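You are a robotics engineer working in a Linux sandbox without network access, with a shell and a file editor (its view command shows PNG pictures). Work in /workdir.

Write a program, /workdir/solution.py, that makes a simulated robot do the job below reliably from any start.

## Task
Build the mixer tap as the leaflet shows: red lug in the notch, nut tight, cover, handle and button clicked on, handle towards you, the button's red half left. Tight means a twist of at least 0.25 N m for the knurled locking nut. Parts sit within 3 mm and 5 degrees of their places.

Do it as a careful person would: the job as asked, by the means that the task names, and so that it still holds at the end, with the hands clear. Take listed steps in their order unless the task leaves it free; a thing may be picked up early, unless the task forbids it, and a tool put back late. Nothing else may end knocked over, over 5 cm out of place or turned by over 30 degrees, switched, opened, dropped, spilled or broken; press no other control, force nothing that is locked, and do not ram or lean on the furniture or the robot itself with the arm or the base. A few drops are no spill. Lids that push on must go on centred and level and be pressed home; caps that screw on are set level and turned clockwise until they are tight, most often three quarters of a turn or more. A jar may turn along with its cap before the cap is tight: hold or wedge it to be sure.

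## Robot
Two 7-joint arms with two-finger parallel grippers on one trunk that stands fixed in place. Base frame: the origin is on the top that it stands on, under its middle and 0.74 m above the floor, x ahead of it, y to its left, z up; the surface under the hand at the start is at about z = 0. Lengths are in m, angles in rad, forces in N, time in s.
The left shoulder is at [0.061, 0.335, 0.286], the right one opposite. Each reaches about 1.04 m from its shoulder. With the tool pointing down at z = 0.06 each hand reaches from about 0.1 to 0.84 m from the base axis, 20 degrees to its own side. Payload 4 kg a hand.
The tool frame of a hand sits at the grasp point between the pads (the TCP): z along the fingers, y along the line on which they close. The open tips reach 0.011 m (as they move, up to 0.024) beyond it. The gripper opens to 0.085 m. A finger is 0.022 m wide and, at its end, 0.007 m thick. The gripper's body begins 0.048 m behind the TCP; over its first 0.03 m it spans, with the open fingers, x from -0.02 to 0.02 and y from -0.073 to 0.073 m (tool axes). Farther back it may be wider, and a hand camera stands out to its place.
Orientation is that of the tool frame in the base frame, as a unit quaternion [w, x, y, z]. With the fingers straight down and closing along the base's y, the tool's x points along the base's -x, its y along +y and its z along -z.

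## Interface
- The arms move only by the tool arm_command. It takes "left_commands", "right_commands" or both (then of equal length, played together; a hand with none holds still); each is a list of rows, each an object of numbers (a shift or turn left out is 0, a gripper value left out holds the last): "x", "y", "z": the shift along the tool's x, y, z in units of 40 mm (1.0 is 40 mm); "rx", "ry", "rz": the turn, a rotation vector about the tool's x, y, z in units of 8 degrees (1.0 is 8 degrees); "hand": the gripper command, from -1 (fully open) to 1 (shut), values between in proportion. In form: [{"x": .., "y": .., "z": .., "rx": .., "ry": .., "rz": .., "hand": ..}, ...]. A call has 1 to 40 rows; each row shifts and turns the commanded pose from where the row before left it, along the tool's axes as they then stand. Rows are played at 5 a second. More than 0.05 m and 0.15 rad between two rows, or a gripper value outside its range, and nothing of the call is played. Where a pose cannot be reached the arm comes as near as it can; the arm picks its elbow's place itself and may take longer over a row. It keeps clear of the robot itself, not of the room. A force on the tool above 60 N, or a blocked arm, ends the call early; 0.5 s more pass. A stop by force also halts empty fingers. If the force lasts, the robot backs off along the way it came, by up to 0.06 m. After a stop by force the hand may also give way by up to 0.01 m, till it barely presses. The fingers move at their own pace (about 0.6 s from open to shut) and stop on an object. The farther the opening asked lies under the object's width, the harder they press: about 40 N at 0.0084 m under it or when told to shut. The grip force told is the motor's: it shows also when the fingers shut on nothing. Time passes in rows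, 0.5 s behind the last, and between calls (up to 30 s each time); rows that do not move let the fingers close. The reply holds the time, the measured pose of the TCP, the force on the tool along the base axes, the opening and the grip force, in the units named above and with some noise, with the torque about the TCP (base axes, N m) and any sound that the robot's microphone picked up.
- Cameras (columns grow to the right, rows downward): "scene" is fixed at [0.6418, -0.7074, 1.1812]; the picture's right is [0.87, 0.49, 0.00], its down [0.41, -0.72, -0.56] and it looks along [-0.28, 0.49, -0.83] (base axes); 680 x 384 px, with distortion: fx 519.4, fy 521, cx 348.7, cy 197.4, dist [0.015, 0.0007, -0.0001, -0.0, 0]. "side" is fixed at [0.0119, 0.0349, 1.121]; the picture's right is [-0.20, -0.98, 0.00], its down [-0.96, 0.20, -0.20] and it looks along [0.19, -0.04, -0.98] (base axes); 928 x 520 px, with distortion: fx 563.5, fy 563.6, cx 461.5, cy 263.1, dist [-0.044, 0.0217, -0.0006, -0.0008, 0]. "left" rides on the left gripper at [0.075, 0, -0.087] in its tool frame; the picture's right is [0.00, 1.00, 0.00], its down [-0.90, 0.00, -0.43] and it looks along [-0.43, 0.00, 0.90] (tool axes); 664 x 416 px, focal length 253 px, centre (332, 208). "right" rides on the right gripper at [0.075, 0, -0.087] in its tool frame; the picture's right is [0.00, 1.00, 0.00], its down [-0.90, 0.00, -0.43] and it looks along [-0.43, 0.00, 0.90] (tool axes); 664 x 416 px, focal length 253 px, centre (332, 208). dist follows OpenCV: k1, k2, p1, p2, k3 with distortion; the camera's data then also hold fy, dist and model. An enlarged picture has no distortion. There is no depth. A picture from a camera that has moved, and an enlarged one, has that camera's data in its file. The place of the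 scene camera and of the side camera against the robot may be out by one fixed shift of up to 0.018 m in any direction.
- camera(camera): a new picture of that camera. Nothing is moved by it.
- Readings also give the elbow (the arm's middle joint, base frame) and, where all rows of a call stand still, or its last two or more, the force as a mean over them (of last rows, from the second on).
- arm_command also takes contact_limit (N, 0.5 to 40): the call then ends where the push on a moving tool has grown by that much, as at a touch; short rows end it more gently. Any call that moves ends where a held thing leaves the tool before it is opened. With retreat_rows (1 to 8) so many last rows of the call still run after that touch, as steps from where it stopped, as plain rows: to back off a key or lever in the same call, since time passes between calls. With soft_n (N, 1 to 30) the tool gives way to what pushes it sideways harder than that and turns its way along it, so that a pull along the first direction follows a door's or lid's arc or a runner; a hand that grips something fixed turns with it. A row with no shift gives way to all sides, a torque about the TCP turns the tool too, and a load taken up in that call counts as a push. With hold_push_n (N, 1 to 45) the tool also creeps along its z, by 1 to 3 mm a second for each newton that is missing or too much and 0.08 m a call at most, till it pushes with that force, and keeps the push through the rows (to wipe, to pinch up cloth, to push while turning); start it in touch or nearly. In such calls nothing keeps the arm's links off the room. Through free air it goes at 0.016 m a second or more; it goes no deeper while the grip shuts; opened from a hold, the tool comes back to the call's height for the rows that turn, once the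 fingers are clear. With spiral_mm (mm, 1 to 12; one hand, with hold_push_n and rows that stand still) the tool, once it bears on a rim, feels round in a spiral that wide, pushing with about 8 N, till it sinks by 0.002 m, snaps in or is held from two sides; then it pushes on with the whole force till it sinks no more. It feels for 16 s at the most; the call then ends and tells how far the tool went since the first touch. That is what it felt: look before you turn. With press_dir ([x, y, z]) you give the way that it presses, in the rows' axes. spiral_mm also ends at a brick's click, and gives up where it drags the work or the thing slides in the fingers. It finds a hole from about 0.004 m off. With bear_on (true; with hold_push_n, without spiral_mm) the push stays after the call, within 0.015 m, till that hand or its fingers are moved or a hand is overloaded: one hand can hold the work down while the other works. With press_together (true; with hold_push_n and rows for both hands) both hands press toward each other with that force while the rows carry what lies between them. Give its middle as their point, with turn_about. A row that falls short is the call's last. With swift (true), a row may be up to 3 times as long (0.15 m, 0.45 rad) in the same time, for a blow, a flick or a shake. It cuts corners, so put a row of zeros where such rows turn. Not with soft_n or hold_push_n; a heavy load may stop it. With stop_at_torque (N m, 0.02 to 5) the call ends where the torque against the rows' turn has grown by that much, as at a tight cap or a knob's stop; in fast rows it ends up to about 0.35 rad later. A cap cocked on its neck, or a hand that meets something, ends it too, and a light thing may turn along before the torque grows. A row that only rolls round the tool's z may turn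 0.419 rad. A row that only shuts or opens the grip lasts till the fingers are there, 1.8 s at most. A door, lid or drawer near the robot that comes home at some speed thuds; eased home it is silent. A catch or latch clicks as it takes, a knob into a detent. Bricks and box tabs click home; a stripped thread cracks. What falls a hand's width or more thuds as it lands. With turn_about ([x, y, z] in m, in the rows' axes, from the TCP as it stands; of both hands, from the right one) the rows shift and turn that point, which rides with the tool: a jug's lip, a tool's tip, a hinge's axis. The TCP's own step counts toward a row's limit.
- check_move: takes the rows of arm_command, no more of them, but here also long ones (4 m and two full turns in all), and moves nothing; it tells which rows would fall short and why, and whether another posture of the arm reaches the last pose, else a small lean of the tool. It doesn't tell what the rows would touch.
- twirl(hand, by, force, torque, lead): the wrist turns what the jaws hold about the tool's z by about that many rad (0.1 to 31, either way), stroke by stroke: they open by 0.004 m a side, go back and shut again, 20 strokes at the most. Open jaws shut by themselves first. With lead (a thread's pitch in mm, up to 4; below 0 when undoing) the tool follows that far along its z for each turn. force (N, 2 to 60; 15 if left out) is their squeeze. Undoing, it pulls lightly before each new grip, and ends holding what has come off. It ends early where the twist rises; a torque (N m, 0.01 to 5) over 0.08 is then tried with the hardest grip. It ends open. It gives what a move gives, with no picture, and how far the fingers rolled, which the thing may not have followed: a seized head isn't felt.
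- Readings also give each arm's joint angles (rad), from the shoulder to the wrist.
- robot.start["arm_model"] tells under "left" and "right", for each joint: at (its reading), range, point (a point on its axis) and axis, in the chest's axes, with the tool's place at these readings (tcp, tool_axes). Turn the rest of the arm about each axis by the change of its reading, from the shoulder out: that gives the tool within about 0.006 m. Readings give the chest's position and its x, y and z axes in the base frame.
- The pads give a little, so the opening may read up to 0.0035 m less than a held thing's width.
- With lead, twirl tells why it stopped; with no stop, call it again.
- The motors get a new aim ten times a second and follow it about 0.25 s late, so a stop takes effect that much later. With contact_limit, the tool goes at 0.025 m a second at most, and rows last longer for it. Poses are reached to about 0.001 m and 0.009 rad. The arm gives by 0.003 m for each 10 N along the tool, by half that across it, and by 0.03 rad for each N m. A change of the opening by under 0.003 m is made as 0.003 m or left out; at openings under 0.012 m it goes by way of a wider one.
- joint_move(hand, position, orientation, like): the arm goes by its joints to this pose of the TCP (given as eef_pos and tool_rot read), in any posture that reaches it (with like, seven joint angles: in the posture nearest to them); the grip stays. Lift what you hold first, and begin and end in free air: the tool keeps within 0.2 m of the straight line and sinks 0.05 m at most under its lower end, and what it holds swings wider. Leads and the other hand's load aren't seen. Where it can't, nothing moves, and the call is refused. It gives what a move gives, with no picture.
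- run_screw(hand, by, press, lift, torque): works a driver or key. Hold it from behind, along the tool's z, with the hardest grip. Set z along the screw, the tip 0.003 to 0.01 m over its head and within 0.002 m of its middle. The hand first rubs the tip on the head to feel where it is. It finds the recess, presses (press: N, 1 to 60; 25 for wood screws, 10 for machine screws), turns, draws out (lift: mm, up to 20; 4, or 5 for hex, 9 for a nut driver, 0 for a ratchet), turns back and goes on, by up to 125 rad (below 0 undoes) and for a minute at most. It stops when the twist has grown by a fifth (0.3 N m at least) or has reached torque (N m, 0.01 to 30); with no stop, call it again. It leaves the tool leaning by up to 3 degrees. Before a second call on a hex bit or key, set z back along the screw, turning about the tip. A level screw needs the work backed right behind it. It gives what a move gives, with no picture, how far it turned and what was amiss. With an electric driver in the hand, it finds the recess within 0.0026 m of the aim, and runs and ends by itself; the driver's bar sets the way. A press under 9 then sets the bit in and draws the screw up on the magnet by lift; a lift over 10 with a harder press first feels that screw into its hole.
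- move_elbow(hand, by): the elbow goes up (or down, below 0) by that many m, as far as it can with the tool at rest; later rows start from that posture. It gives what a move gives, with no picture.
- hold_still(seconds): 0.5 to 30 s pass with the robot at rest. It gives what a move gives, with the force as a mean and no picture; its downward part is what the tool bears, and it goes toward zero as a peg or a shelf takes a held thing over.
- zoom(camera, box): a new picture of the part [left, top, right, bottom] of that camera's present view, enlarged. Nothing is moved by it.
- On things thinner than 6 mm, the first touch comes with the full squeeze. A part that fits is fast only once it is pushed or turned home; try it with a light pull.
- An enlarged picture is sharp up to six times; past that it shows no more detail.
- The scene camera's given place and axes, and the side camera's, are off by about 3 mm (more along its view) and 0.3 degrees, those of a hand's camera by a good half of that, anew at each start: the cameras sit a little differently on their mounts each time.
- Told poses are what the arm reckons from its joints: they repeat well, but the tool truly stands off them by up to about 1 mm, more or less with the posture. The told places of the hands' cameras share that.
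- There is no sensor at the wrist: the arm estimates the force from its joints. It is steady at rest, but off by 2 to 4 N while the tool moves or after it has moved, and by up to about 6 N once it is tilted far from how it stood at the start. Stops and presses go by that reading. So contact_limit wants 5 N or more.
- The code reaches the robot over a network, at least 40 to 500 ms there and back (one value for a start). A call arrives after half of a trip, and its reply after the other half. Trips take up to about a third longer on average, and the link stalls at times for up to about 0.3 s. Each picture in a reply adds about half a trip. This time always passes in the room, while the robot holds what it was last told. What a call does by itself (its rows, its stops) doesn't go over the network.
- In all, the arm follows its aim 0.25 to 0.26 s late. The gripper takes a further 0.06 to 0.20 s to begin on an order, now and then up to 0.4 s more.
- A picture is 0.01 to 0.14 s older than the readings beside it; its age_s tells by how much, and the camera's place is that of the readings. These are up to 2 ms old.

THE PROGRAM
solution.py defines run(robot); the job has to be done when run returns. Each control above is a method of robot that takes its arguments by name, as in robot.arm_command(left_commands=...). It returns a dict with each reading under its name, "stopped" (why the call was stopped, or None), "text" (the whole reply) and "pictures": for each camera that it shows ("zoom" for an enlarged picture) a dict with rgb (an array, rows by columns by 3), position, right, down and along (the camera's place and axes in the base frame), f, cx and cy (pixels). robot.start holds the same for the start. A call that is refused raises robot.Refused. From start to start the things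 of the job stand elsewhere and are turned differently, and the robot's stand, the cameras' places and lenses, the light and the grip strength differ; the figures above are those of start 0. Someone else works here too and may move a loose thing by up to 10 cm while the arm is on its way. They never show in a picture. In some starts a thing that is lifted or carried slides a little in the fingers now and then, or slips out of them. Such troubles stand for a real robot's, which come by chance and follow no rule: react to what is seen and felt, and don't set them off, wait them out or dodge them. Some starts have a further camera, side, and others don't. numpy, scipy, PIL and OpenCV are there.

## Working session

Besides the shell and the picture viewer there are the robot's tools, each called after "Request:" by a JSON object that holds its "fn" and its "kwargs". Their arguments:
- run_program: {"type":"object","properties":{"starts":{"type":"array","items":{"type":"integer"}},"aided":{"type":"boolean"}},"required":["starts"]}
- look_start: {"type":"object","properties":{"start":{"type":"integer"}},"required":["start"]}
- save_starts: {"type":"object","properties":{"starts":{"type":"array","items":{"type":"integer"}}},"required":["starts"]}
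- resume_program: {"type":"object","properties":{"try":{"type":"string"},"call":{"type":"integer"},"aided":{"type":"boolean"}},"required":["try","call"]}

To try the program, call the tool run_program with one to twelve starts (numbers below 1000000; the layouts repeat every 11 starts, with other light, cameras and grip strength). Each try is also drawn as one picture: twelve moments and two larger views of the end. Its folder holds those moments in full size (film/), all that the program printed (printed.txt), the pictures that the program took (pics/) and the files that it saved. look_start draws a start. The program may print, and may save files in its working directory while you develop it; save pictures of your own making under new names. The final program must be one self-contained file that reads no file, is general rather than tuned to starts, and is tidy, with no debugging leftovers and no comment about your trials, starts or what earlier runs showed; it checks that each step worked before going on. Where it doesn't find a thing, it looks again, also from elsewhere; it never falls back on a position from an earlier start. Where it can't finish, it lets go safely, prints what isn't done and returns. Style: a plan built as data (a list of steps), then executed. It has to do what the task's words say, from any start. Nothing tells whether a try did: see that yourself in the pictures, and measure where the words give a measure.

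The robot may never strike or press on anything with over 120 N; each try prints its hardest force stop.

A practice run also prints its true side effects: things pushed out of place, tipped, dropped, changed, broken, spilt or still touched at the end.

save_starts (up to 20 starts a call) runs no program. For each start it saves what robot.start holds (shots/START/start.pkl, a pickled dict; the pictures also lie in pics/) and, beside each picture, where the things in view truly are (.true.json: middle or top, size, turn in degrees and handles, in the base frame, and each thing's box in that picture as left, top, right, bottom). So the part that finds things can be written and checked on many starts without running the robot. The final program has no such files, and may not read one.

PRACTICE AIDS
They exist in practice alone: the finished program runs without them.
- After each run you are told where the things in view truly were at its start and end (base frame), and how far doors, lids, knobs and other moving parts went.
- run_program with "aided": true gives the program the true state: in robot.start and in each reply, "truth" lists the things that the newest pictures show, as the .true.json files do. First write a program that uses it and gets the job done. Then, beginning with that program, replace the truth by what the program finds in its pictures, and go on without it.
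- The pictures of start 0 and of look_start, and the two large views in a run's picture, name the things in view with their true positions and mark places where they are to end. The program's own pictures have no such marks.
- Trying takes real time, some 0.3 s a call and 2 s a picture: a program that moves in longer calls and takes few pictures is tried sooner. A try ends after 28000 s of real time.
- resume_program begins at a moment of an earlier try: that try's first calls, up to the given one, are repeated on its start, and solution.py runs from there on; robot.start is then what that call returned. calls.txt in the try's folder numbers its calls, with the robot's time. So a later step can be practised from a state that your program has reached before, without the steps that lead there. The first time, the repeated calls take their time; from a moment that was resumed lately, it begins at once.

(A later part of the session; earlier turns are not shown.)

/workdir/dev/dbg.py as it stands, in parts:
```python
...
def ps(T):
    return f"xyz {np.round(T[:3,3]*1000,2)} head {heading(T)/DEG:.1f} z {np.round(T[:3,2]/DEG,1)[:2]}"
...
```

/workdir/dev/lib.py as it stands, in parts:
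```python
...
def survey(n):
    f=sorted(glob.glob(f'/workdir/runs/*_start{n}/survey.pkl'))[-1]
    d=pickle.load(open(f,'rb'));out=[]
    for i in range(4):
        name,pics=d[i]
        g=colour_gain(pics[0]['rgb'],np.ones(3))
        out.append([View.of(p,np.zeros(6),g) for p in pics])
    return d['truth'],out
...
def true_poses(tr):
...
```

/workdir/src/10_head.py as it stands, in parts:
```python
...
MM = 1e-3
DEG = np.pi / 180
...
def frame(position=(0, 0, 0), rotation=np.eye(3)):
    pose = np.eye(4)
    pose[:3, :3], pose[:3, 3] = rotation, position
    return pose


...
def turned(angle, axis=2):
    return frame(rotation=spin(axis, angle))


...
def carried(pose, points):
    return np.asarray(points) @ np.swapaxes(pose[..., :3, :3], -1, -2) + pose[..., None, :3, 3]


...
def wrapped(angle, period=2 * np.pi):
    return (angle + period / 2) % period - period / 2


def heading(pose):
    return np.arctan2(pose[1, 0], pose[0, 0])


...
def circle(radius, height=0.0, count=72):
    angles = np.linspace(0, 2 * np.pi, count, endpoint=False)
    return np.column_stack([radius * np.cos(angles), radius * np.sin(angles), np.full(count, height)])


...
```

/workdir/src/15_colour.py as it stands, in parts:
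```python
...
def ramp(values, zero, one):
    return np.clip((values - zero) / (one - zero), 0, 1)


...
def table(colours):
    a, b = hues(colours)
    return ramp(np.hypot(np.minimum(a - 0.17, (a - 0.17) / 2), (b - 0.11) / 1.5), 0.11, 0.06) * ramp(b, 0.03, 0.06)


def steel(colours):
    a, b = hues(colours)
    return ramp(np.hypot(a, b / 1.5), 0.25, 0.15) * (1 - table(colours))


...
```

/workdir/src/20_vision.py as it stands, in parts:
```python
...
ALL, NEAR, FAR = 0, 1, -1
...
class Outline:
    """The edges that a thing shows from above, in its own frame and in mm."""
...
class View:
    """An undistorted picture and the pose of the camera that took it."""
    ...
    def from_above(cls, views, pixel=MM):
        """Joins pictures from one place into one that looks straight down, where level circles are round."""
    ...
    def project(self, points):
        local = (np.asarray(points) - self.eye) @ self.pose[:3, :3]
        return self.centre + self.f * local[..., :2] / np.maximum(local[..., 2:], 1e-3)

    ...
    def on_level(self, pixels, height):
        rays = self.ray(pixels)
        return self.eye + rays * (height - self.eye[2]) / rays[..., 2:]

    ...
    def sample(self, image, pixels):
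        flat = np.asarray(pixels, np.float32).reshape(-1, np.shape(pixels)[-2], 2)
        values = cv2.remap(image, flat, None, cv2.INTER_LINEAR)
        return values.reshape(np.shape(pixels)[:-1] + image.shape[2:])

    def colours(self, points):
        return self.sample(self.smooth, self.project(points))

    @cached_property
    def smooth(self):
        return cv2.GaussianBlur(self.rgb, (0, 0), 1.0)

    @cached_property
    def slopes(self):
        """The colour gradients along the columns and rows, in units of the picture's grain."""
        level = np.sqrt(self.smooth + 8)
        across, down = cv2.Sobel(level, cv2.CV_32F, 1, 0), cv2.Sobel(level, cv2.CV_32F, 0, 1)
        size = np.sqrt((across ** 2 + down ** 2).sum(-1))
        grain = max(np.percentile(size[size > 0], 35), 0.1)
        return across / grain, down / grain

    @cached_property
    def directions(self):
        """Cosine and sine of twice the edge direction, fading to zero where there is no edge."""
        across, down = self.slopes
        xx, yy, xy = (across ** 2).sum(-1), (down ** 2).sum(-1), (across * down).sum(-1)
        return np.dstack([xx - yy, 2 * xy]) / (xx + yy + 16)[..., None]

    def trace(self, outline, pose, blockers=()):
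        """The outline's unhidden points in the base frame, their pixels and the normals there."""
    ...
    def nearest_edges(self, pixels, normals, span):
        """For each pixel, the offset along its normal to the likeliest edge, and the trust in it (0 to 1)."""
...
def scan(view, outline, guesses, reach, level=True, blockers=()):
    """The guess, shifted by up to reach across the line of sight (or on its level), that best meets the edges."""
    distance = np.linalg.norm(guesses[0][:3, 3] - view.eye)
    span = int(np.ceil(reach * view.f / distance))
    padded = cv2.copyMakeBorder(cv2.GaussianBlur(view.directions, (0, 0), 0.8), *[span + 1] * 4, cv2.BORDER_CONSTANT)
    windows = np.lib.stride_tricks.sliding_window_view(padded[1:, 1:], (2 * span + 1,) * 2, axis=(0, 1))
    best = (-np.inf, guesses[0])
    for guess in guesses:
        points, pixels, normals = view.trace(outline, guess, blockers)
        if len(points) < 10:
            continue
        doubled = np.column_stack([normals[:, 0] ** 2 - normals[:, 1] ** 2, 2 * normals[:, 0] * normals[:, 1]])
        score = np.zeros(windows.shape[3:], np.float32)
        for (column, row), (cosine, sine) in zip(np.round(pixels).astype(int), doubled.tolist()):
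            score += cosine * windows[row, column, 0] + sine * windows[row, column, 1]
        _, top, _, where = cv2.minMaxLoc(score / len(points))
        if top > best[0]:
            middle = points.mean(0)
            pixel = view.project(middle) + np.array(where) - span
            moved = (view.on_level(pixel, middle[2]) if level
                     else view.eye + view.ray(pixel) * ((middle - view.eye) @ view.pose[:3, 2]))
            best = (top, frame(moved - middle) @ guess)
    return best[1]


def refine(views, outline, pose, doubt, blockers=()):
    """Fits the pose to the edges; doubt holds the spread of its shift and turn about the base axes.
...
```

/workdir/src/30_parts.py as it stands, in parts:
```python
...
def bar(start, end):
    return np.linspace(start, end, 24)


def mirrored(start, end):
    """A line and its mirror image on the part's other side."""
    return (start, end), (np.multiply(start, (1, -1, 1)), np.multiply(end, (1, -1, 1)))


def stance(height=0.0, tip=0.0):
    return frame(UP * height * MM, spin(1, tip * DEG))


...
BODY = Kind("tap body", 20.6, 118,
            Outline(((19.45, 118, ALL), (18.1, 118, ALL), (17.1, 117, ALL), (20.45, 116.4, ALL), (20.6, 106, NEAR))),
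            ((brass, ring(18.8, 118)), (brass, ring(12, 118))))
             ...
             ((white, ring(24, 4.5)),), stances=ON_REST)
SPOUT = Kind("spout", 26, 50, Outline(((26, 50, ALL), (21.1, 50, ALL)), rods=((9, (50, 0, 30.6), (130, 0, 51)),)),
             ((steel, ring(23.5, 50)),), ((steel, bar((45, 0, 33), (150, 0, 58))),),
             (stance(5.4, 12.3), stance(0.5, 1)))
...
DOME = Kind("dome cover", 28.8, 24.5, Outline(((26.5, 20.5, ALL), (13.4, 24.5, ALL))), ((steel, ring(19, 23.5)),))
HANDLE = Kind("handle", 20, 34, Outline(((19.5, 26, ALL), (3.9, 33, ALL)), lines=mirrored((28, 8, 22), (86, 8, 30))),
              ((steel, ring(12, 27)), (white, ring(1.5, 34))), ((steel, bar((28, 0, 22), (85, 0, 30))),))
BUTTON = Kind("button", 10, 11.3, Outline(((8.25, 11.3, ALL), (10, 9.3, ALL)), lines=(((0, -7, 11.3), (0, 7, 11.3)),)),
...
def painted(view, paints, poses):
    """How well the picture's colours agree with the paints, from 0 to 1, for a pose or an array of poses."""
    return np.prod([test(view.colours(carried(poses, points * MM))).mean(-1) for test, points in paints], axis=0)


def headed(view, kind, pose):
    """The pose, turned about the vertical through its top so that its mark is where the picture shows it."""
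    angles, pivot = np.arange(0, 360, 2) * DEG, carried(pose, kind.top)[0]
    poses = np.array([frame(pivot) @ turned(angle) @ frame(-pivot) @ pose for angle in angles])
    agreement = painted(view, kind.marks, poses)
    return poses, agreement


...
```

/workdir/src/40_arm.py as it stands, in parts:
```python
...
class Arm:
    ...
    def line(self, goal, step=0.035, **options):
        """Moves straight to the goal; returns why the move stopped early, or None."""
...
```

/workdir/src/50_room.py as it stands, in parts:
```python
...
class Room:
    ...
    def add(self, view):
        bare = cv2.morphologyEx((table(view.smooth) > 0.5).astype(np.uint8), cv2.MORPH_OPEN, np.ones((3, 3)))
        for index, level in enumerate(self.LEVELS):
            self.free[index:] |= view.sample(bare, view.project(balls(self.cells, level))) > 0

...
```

View /workdir/my/m.png

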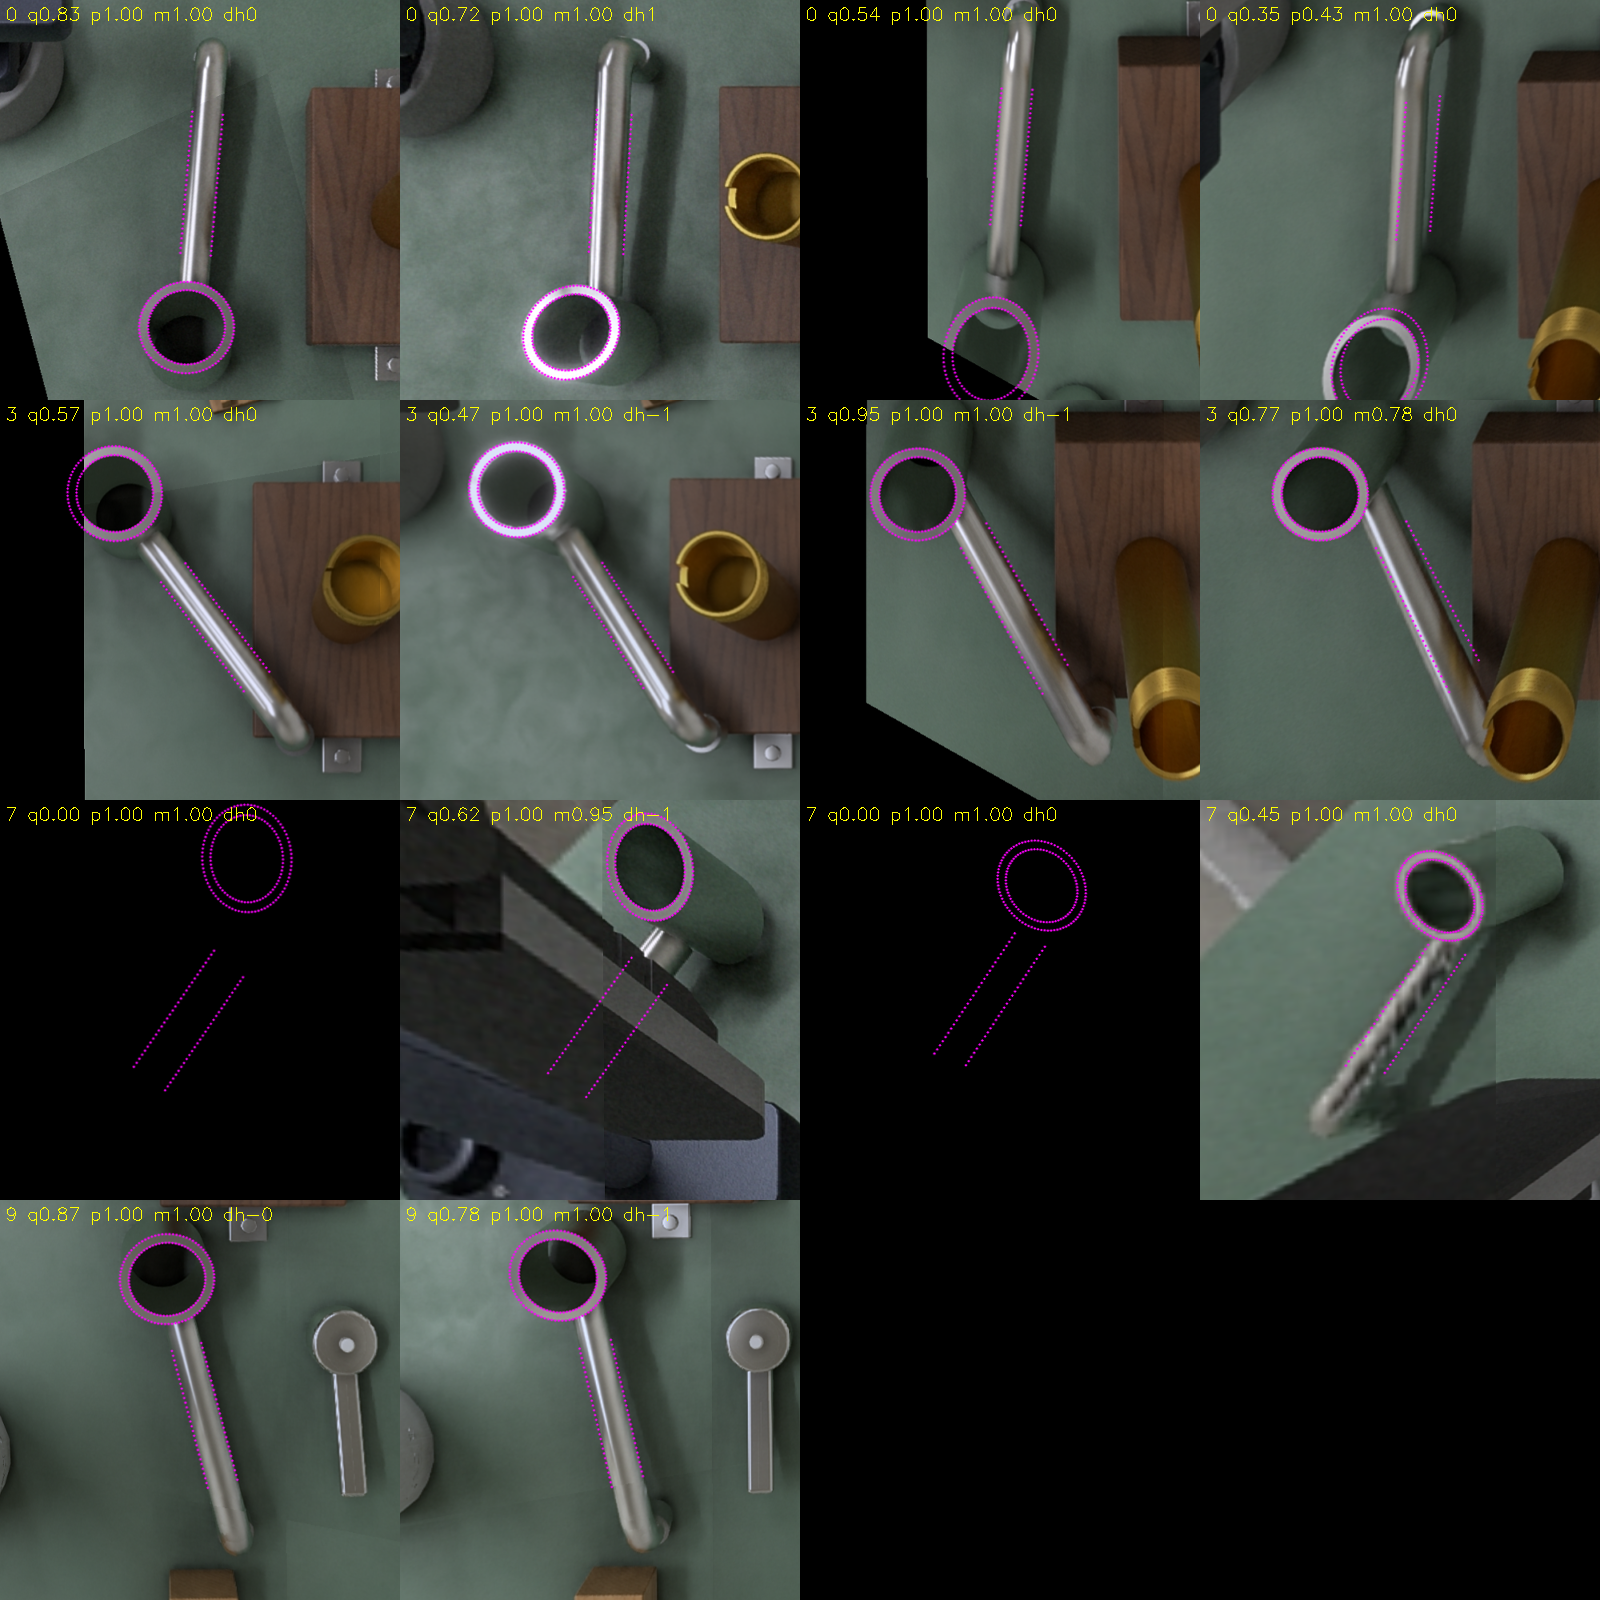

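```bash
cd /workdir; python3 - <<'E'
s=open('/workdir/src/30_parts.py').read()
s=s.replace("rods=((9, (50, 0, 30.6), (130, 0, 51)),)","rods=((9, (50, 0, 31), (130, 0, 54.5)),)")
s=s.replace("bar((45, 0, 33), (150, 0, 58))","bar((45, 0, 33), (150, 0, 64))")
s=s.replace("mirrored((28, 8, 22), (86, 8, 30))","mirrored((28, 7, 27), (82, 7, 34))").replace("bar((28, 0, 22), (85, 0, 30))","bar((28, 0, 27), (82, 0, 34))")
s=s[:s.index("def headed(")]
s+='''def marked(view, kind, pose, reach=180):
    """The turns of the pose, by up to reach degrees, that put its mark where the picture shows one."""
    if not kind.marks:
        return [pose]
    pivot = carried(pose, kind.top)[0]
    poses = np.array([frame(pivot) @ turned(angle * DEG) @ frame(-pivot) @ pose for angle in range(-reach, reach, 3)])
    agreement = painted(view, kind.marks, poses)
    return poses[agreement > 0.85 * agreement.max()][:20] if agreement.max() > 0.15 else [pose]


@dataclass
class Sighting:
    kind: Kind
    pose: np.ndarray
    score: float


def lying(view, kind, guess, reach):
    """Fits a part that lies within reach of the guess, in that stance and turned any way."""
    pose = scan(view, Outline(kind.outline.circles), [guess], reach)
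    pose = scan(view, kind.outline, marked(view, kind, pose), 2 * MM)
    pose, quality = refine([view], kind.outline, pose, (3 * MM, 3 * MM, 0.3 * MM, 1e-4, 1e-4, 0.05))
    return Sighting(kind, pose, quality * painted(view, kind.paints + kind.marks * bool(kind.limb), pose))


def round_spots(view, kind, rest, count=5):
    """Poses at which a view from above shows circles as large as the kind's first two, with table around them."""
    top = carried(rest, kind.top)[0]
    scale = view.f / (view.eye[2] - top[2]) * MM
    radii = [radius * scale for radius, _, side in kind.outline.circles[:2] if side == ALL]
    half = int(max(radii)) + 3
    across, down = np.meshgrid(*[np.arange(-half, half + 1.0)] * 2)
    distance, angle = np.hypot(across, down), np.arctan2(down, across)
    band = sum(np.exp(-0.5 * (distance - radius) ** 2) for radius in radii)
    response = sum(cv2.filter2D(view.directions[..., axis], -1, band * wave(2 * angle) / band.sum())
                   for axis, wave in enumerate((np.cos, np.sin)))
    if kind is not BODY:
        response *= ramp(cv2.blur(view.bare, (2 * half + 30,) * 2), 0.05, 0.25)
    for _ in range(count):
        _, strength, _, pixel = cv2.minMaxLoc(response)
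        if strength > 0.1:
            yield frame(view.on_level(pixel, top[2]) - top) @ rest
        cv2.circle(response, pixel, 12, 0, -1)


def sightings(view):
    """The parts that a view from above shows; each round spot goes to the kind that fits it best."""
    found = [lying(view, kind, guess, 2 * MM)
             for kind in KINDS for rest in kind.stances for guess in round_spots(view, kind, rest)]
    return found
'''
open('/workdir/src/30_parts.py','w').write(s)
s=open('/workdir/src/20_vision.py').read()
s=s.replace("""        return np.dstack([xx - yy, 2 * xy]) / (xx + yy + 16)[..., None]
""","""        return cv2.GaussianBlur(np.dstack([xx - yy, 2 * xy]) / (xx + yy + 16)[..., None], (0, 0), 0.8)
""")
s=s.replace("cv2.copyMakeBorder(cv2.GaussianBlur(view.directions, (0, 0), 0.8), ","cv2.copyMakeBorder(view.directions, ")
s=s.replace("""    @cached_property
    def slopes(self):""","""    @cached_property
    def bare(self):
        return table(self.smooth)

    @cached_property
    def slopes(self):""")
open('/workdir/src/20_vision.py','w').write(s)
s=open('/workdir/src/15_colour.py').read()
s=s.replace("* (1 - table(colours))\n","* (1 - table(colours)) * (colours[..., 1] > 0)\n")
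open('/workdir/src/15_colour.py','w').write(s)
E
sed -i 's/(table(view.smooth) > 0.5)/(view.bare > 0.5)/' src/50_room.py
cat > dev/t5.py <<'E'
exec(open('/workdir/dev/lib.py').read())
for n in map(int,sys.argv[1:]):
    tr,vs=survey(n);T=true_poses(tr);res={}
    for i,v in enumerate(vs):
        w=View.from_above(v);t0=time.time();S=sightings(w);dt=time.time()-t0
        for s in S:
            if s.score<0.15: continue
            u=w.project(carried(s.pose,s.kind.top)[0])
            near=[(np.linalg.norm(w.project(carried(P,k.top)[0])-u),j) for j,(k,P) in enumerate(T)]
            d,j=min(near)
            key=f"{T[j][0].name}{j}" if d<14 else 'none'
            if key!='none' and T[j][0] is s.kind and abs(s.pose[2,3]-T[j][1][2,3])<0.003:
                lab=f"*{s.score:.2f}"+(f"(h{wrapped(heading(s.pose)-heading(T[j][1]))/DEG:.0f})" if s.kind.marks else '')
            else: lab=f"{s.kind.name[:4]}{s.pose[2,3]*1000:.0f}:{s.score:.2f}"+(f"@{s.pose[0,3]:.2f},{s.pose[1,3]:.2f}" if key=='none' else '')
            res.setdefault(key,[[],[],[],[]])[i].append((s.score,lab))
    print('== start',n,'dt',round(dt,1))
    for j,(k,P) in enumerate(T): res.setdefault(f"{k.name}{j}",[[],[],[],[]])
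    for k,v in sorted(res.items()): print(f"{k:14s}",' | '.join(' '.join(l for _,l in sorted(x)[::-1][:3]).ljust(34) for x in v))
E
python3 dev/t5.py 0 1 2 3
```

```text
== start 0 dt 2.3
button9        *0.75(h-1)                         | *0.71(h-1)                         | *0.79(h-1)                         |                                   
cartridge5     *0.49(h-38)                        | *0.62(h-2)                         | *0.49(h4)                          | *0.47(h1)                         
dome cover7    *0.98                              | *0.97                              |                                    |                                   
gasket0        *0.75 gask0:0.70 spou0:0.59        | *0.74 gask0:0.62 spou0:0.58        |                                    | *0.67 gask0:0.67 plin0:0.41       
handle8        *0.91(h0)                          |                                    |                                    | *0.78(h1)                         
none           tap 0:0.61@0.26,-0.10              | tap 0:0.82@0.25,-0.10              | tap -0:0.68@0.26,-0.10 cart-0:0.21@0.38,-0.08 | tap 0:0.60@0.25,-0.11 nut-0:0.57@0.22,-0.22
nut6           *0.82 tap -0:0.26                  | *0.86 tap 0:0.32                   | *0.96 tap -0:0.23                  | *0.52 *0.26 spou1:0.20            
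plinth ring1                                      |                                    | *0.81 slid0:0.66 spou1:0.53        |                                   
slide ring2    *0.74 slid0:0.66 plin0:0.61        | *0.76 plin0:0.65 slid0:0.64        | slid0:0.81 *0.77 plin0:0.67        | *0.77 slid0:0.76 plin0:0.64       
slide ring4    *0.73 plin0:0.65 slid0:0.64        | *0.77 plin0:0.66 slid0:0.66        | *0.81 slid0:0.71 plin0:0.67        | *0.79 slid0:0.74 plin0:0.67       
spout3         spou0:0.87 *0.87(h-2) plin0:0.36   | *0.97(h-0) spou0:0.69 slid14:0.47  |                                    | *0.97(h-0) spou1:0.35             
== start 1 dt 2.4
button9        *0.77(h-5)                         | *0.75(h5)                          |                                    |                                   
cartridge5     *0.49(h-113)                       | *0.41(h-113)                       | *0.60(h-3) hand-0:0.23             | *0.58(h-3)                        
dome cover7    *0.98 plin0:0.19 spou1:0.18        | *0.97                              |                                    |                                   
gasket0                                           | *0.77 gask0:0.74 spou0:0.64        | *0.72 gask0:0.57 spou0:0.56        | *0.78 gask0:0.70 spou0:0.65       
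handle8        *0.93(h-0)                         | *0.93(h-0)                         |                                    |                                   
none           tap 0:0.74@0.20,-0.05              | tap 0:0.52@0.21,-0.05              | tap 0:0.68@0.20,-0.05 nut0:0.41@0.21,-0.15 | nut0:0.60@0.16,-0.15 tap 0:0.58@0.20,-0.05
nut6           *0.80 tap 0:0.36                   | *0.92 tap -0:0.33                  | *0.88 tap -0:0.31                  | *0.86 tap 0:0.42                  
plinth ring1                                      | *0.78 dome0:0.24                   |                                    | *0.86 slid0:0.71 dome-0:0.66      
slide ring2    *0.73 plin0:0.61 slid0:0.60        | *0.72 plin0:0.67 slid0:0.60        | *0.79 slid0:0.67 plin0:0.61        | *0.83 slid0:0.66 plin0:0.66       
slide ring4    *0.71 plin0:0.67 slid0:0.60        | *0.71 plin0:0.70 slid0:0.58        | *0.80 slid0:0.72 plin0:0.65        | *0.84 slid0:0.65 plin0:0.65       
spout3         *0.86(h-3) spou0:0.51 plin0:0.45   | *0.92(h0) spou0:0.92 gask14:0.43   |                                    |                                   
== start 2 dt 2.3
button9        *0.76(h1)                          | *0.70(h4)                          |                                    |                                   
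cartridge5     *0.53(h1)                          | *0.41(h0)                          | *0.50(h-2)                         | *0.45(h160)                       
dome cover7    *0.98                              | *0.98                              |                                    |                                   
gasket0        *0.76 gask0:0.75 spou0:0.60        | *0.78 gask0:0.70 spou0:0.64        | gask0:0.69 *0.69 spou0:0.51        | *0.71 gask0:0.68 spou0:0.53       
handle8        *0.94(h-0)                         | *0.95(h0)                          | *0.84(h-1)                         | *0.76(h-1)                        
none           tap -0:0.65@0.25,-0.00             | tap 0:0.74@0.25,-0.00              | tap -0:0.65@0.26,0.00 nut-0:0.57@0.27,-0.08 | nut-0:0.53@0.22,-0.08 tap -0:0.53@0.25,0.00
nut6                                              | *0.91 tap 0:0.28                   |                                    | dome-0:0.27 *0.15                 
plinth ring1   *0.85 spou1:0.53 slid-0:0.39       | *0.86 spou1:0.53 slid0:0.30        | *0.75 spou0:0.57 spou5:0.43        | *0.81 gask-0:0.47 spou0:0.47      
slide ring2    *0.73 plin0:0.66 slid0:0.63        | *0.74 plin0:0.69 slid0:0.64        | slid0:0.81 *0.71 plin0:0.69        | slid0:0.92 *0.72 plin0:0.68       
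slide ring4    *0.72 plin0:0.71 slid0:0.64        | *0.74 plin0:0.68 slid0:0.65        | slid0:0.80 *0.73 plin0:0.72        | slid0:0.84 *0.76 plin0:0.72       
spout3         *0.81(h-4) spou0:0.65 plin0:0.47   | *0.74(h-3) slid14:0.52 plin0:0.50  |                                    |                                   
== start 3 dt 2.2
button9        *0.77(h-2)                         | *0.77(h-2)                         | *0.77(h5)                          |                                   
cartridge5     *0.56(h0)                          | *0.62(h-0)                         | *0.54(h5)                          | *0.54(h0) *0.22(h-15)             
dome cover7    *0.98                              | *0.98                              |                                    |                                   
gasket0        *0.76 gask0:0.73 spou0:0.49        | *0.77 gask0:0.71 spou0:0.65        |                                    | *0.77 gask0:0.67 spou0:0.62       
handle8        *0.95(h0)                          | *0.93(h-0) dome-0:0.17             |                                    |                                   
none           tap -0:0.67@0.25,-0.10             | tap 0:0.79@0.26,-0.10              | tap -0:0.69@0.26,-0.10 cart-0:0.28@0.36,-0.11 | nut-0:0.60@0.23,-0.22 tap 0:0.60@0.26,-0.10
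nut6           *0.83 tap -0:0.29                  | *0.64                              | *0.86 tap 0:0.22                   | *0.72                             
plinth ring1   *0.84 spou1:0.53 slid0:0.47        | *0.84 spou1:0.55 spou5:0.45        | *0.78 spou1:0.51 slid0:0.49        | *0.72 gask0:0.53 spou0:0.50       
slide ring2    *0.71 plin0:0.71 slid0:0.68        | *0.71 plin0:0.68 slid0:0.62        | *0.79 slid0:0.76 plin0:0.64        | *0.77 plin0:0.69 slid0:0.64       
slide ring4    *0.74 plin0:0.71 slid0:0.70        | *0.73 plin0:0.70 slid0:0.66        | *0.79 slid0:0.70 plin0:0.67        | *0.78 plin0:0.65 slid0:0.65       
spout3         *0.57(h-1) spou5:0.41              | *0.87(h-2) spou5:0.60 plin0:0.54   | *0.91(h0) spou5:0.57 plin-0:0.51   | *0.97(h-0) spou5:0.53 plin-0:0.49 
```

```bash
cd /workdir; cat > dev/t6.py <<'E'
exec(open('/workdir/dev/lib.py').read())
ims=[]
for n in (0,2,7,10):
    tr,vs=survey(n);best=None
    for v in vs:
        w=View.from_above(v)
        for g in round_spots(w,BODY,stance(),3):
            s=lying(w,BODY,g,0.002)
            d=np.linalg.norm(s.pose[:2,3]-w.eye[:2])
            if s.score>0.5 and (best is None or d<best[0]): best=(d,s,v)
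    d,s,v=best;w=View.from_above(v,0.0004);P=s.pose
    res=[]
    for a in range(0,180,2):
        O=Outline(lines=(*mirrored((-50, 75, 30), (50, 75, 30)), ((55,-70,30),(55,70,30)), ((-55,-70,30),(-55,70,30))))
        p,u,nm=w.trace(O,P@turned(a*DEG));o,t=w.nearest_edges(u,nm,8);res.append((t.mean(),a))
    a=max(res)[1]
    Q,q=refine([w],O,P@turned(a*DEG),(1e-5,1e-5,1e-5,1e-5,1e-5,.05))
    print(n,ps(P),a,ps(Q),q)
    # resample in block frame at z=30, 4 px/mm
    xs,ys=np.meshgrid(np.arange(-110,110,.25),np.arange(-110,110,.25))
    im=w.sample(w.rgb,w.project(carried(Q,np.dstack([xs,ys,0*xs+30]).reshape(-1,3)*MM)).reshape(880,880,2))
    im=np.clip(im[...,::-1]*1.3,0,255).astype(np.uint8).copy()
    for x in (-55,55): cv2.line(im,(440+4*x,0),(440+4*x,880),(255,0,255),1)
    for x in (-75,75): cv2.line(im,(0,440+4*x),(880,440+4*x),(255,0,255),1)
    ims.append(im)
cv2.imwrite('my/m.png',np.vstack([np.hstack(ims[:2]),np.hstack(ims[2:])]))
E
python3 dev/t6.py
```

```text
0 xyz [ 254.53 -100.57    0.03] head -0.0 z [ 0. -0.] 0 xyz [ 254.53 -100.57    0.03] head 0.6 z [ 0. -0.] 0.5153742291019208
2 xyz [255.71   4.66  -0.13] head -0.0 z [ 0. -0.] 0 xyz [255.71   4.66  -0.13] head -0.4 z [ 0. -0.] 0.16399820427376094
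7 xyz [181.53 102.8    0.07] head -0.0 z [ 0. -0.] 136 xyz [181.53 102.8    0.07] head 136.1 z [ 0. -0.] 0.2854386196434734
10 xyz [252.38 201.34  -0.06] head -0.0 z [0. 0.] 2 xyz [252.38 201.34  -0.06] head 0.8 z [0. 0.] 0.4054777638630188
```

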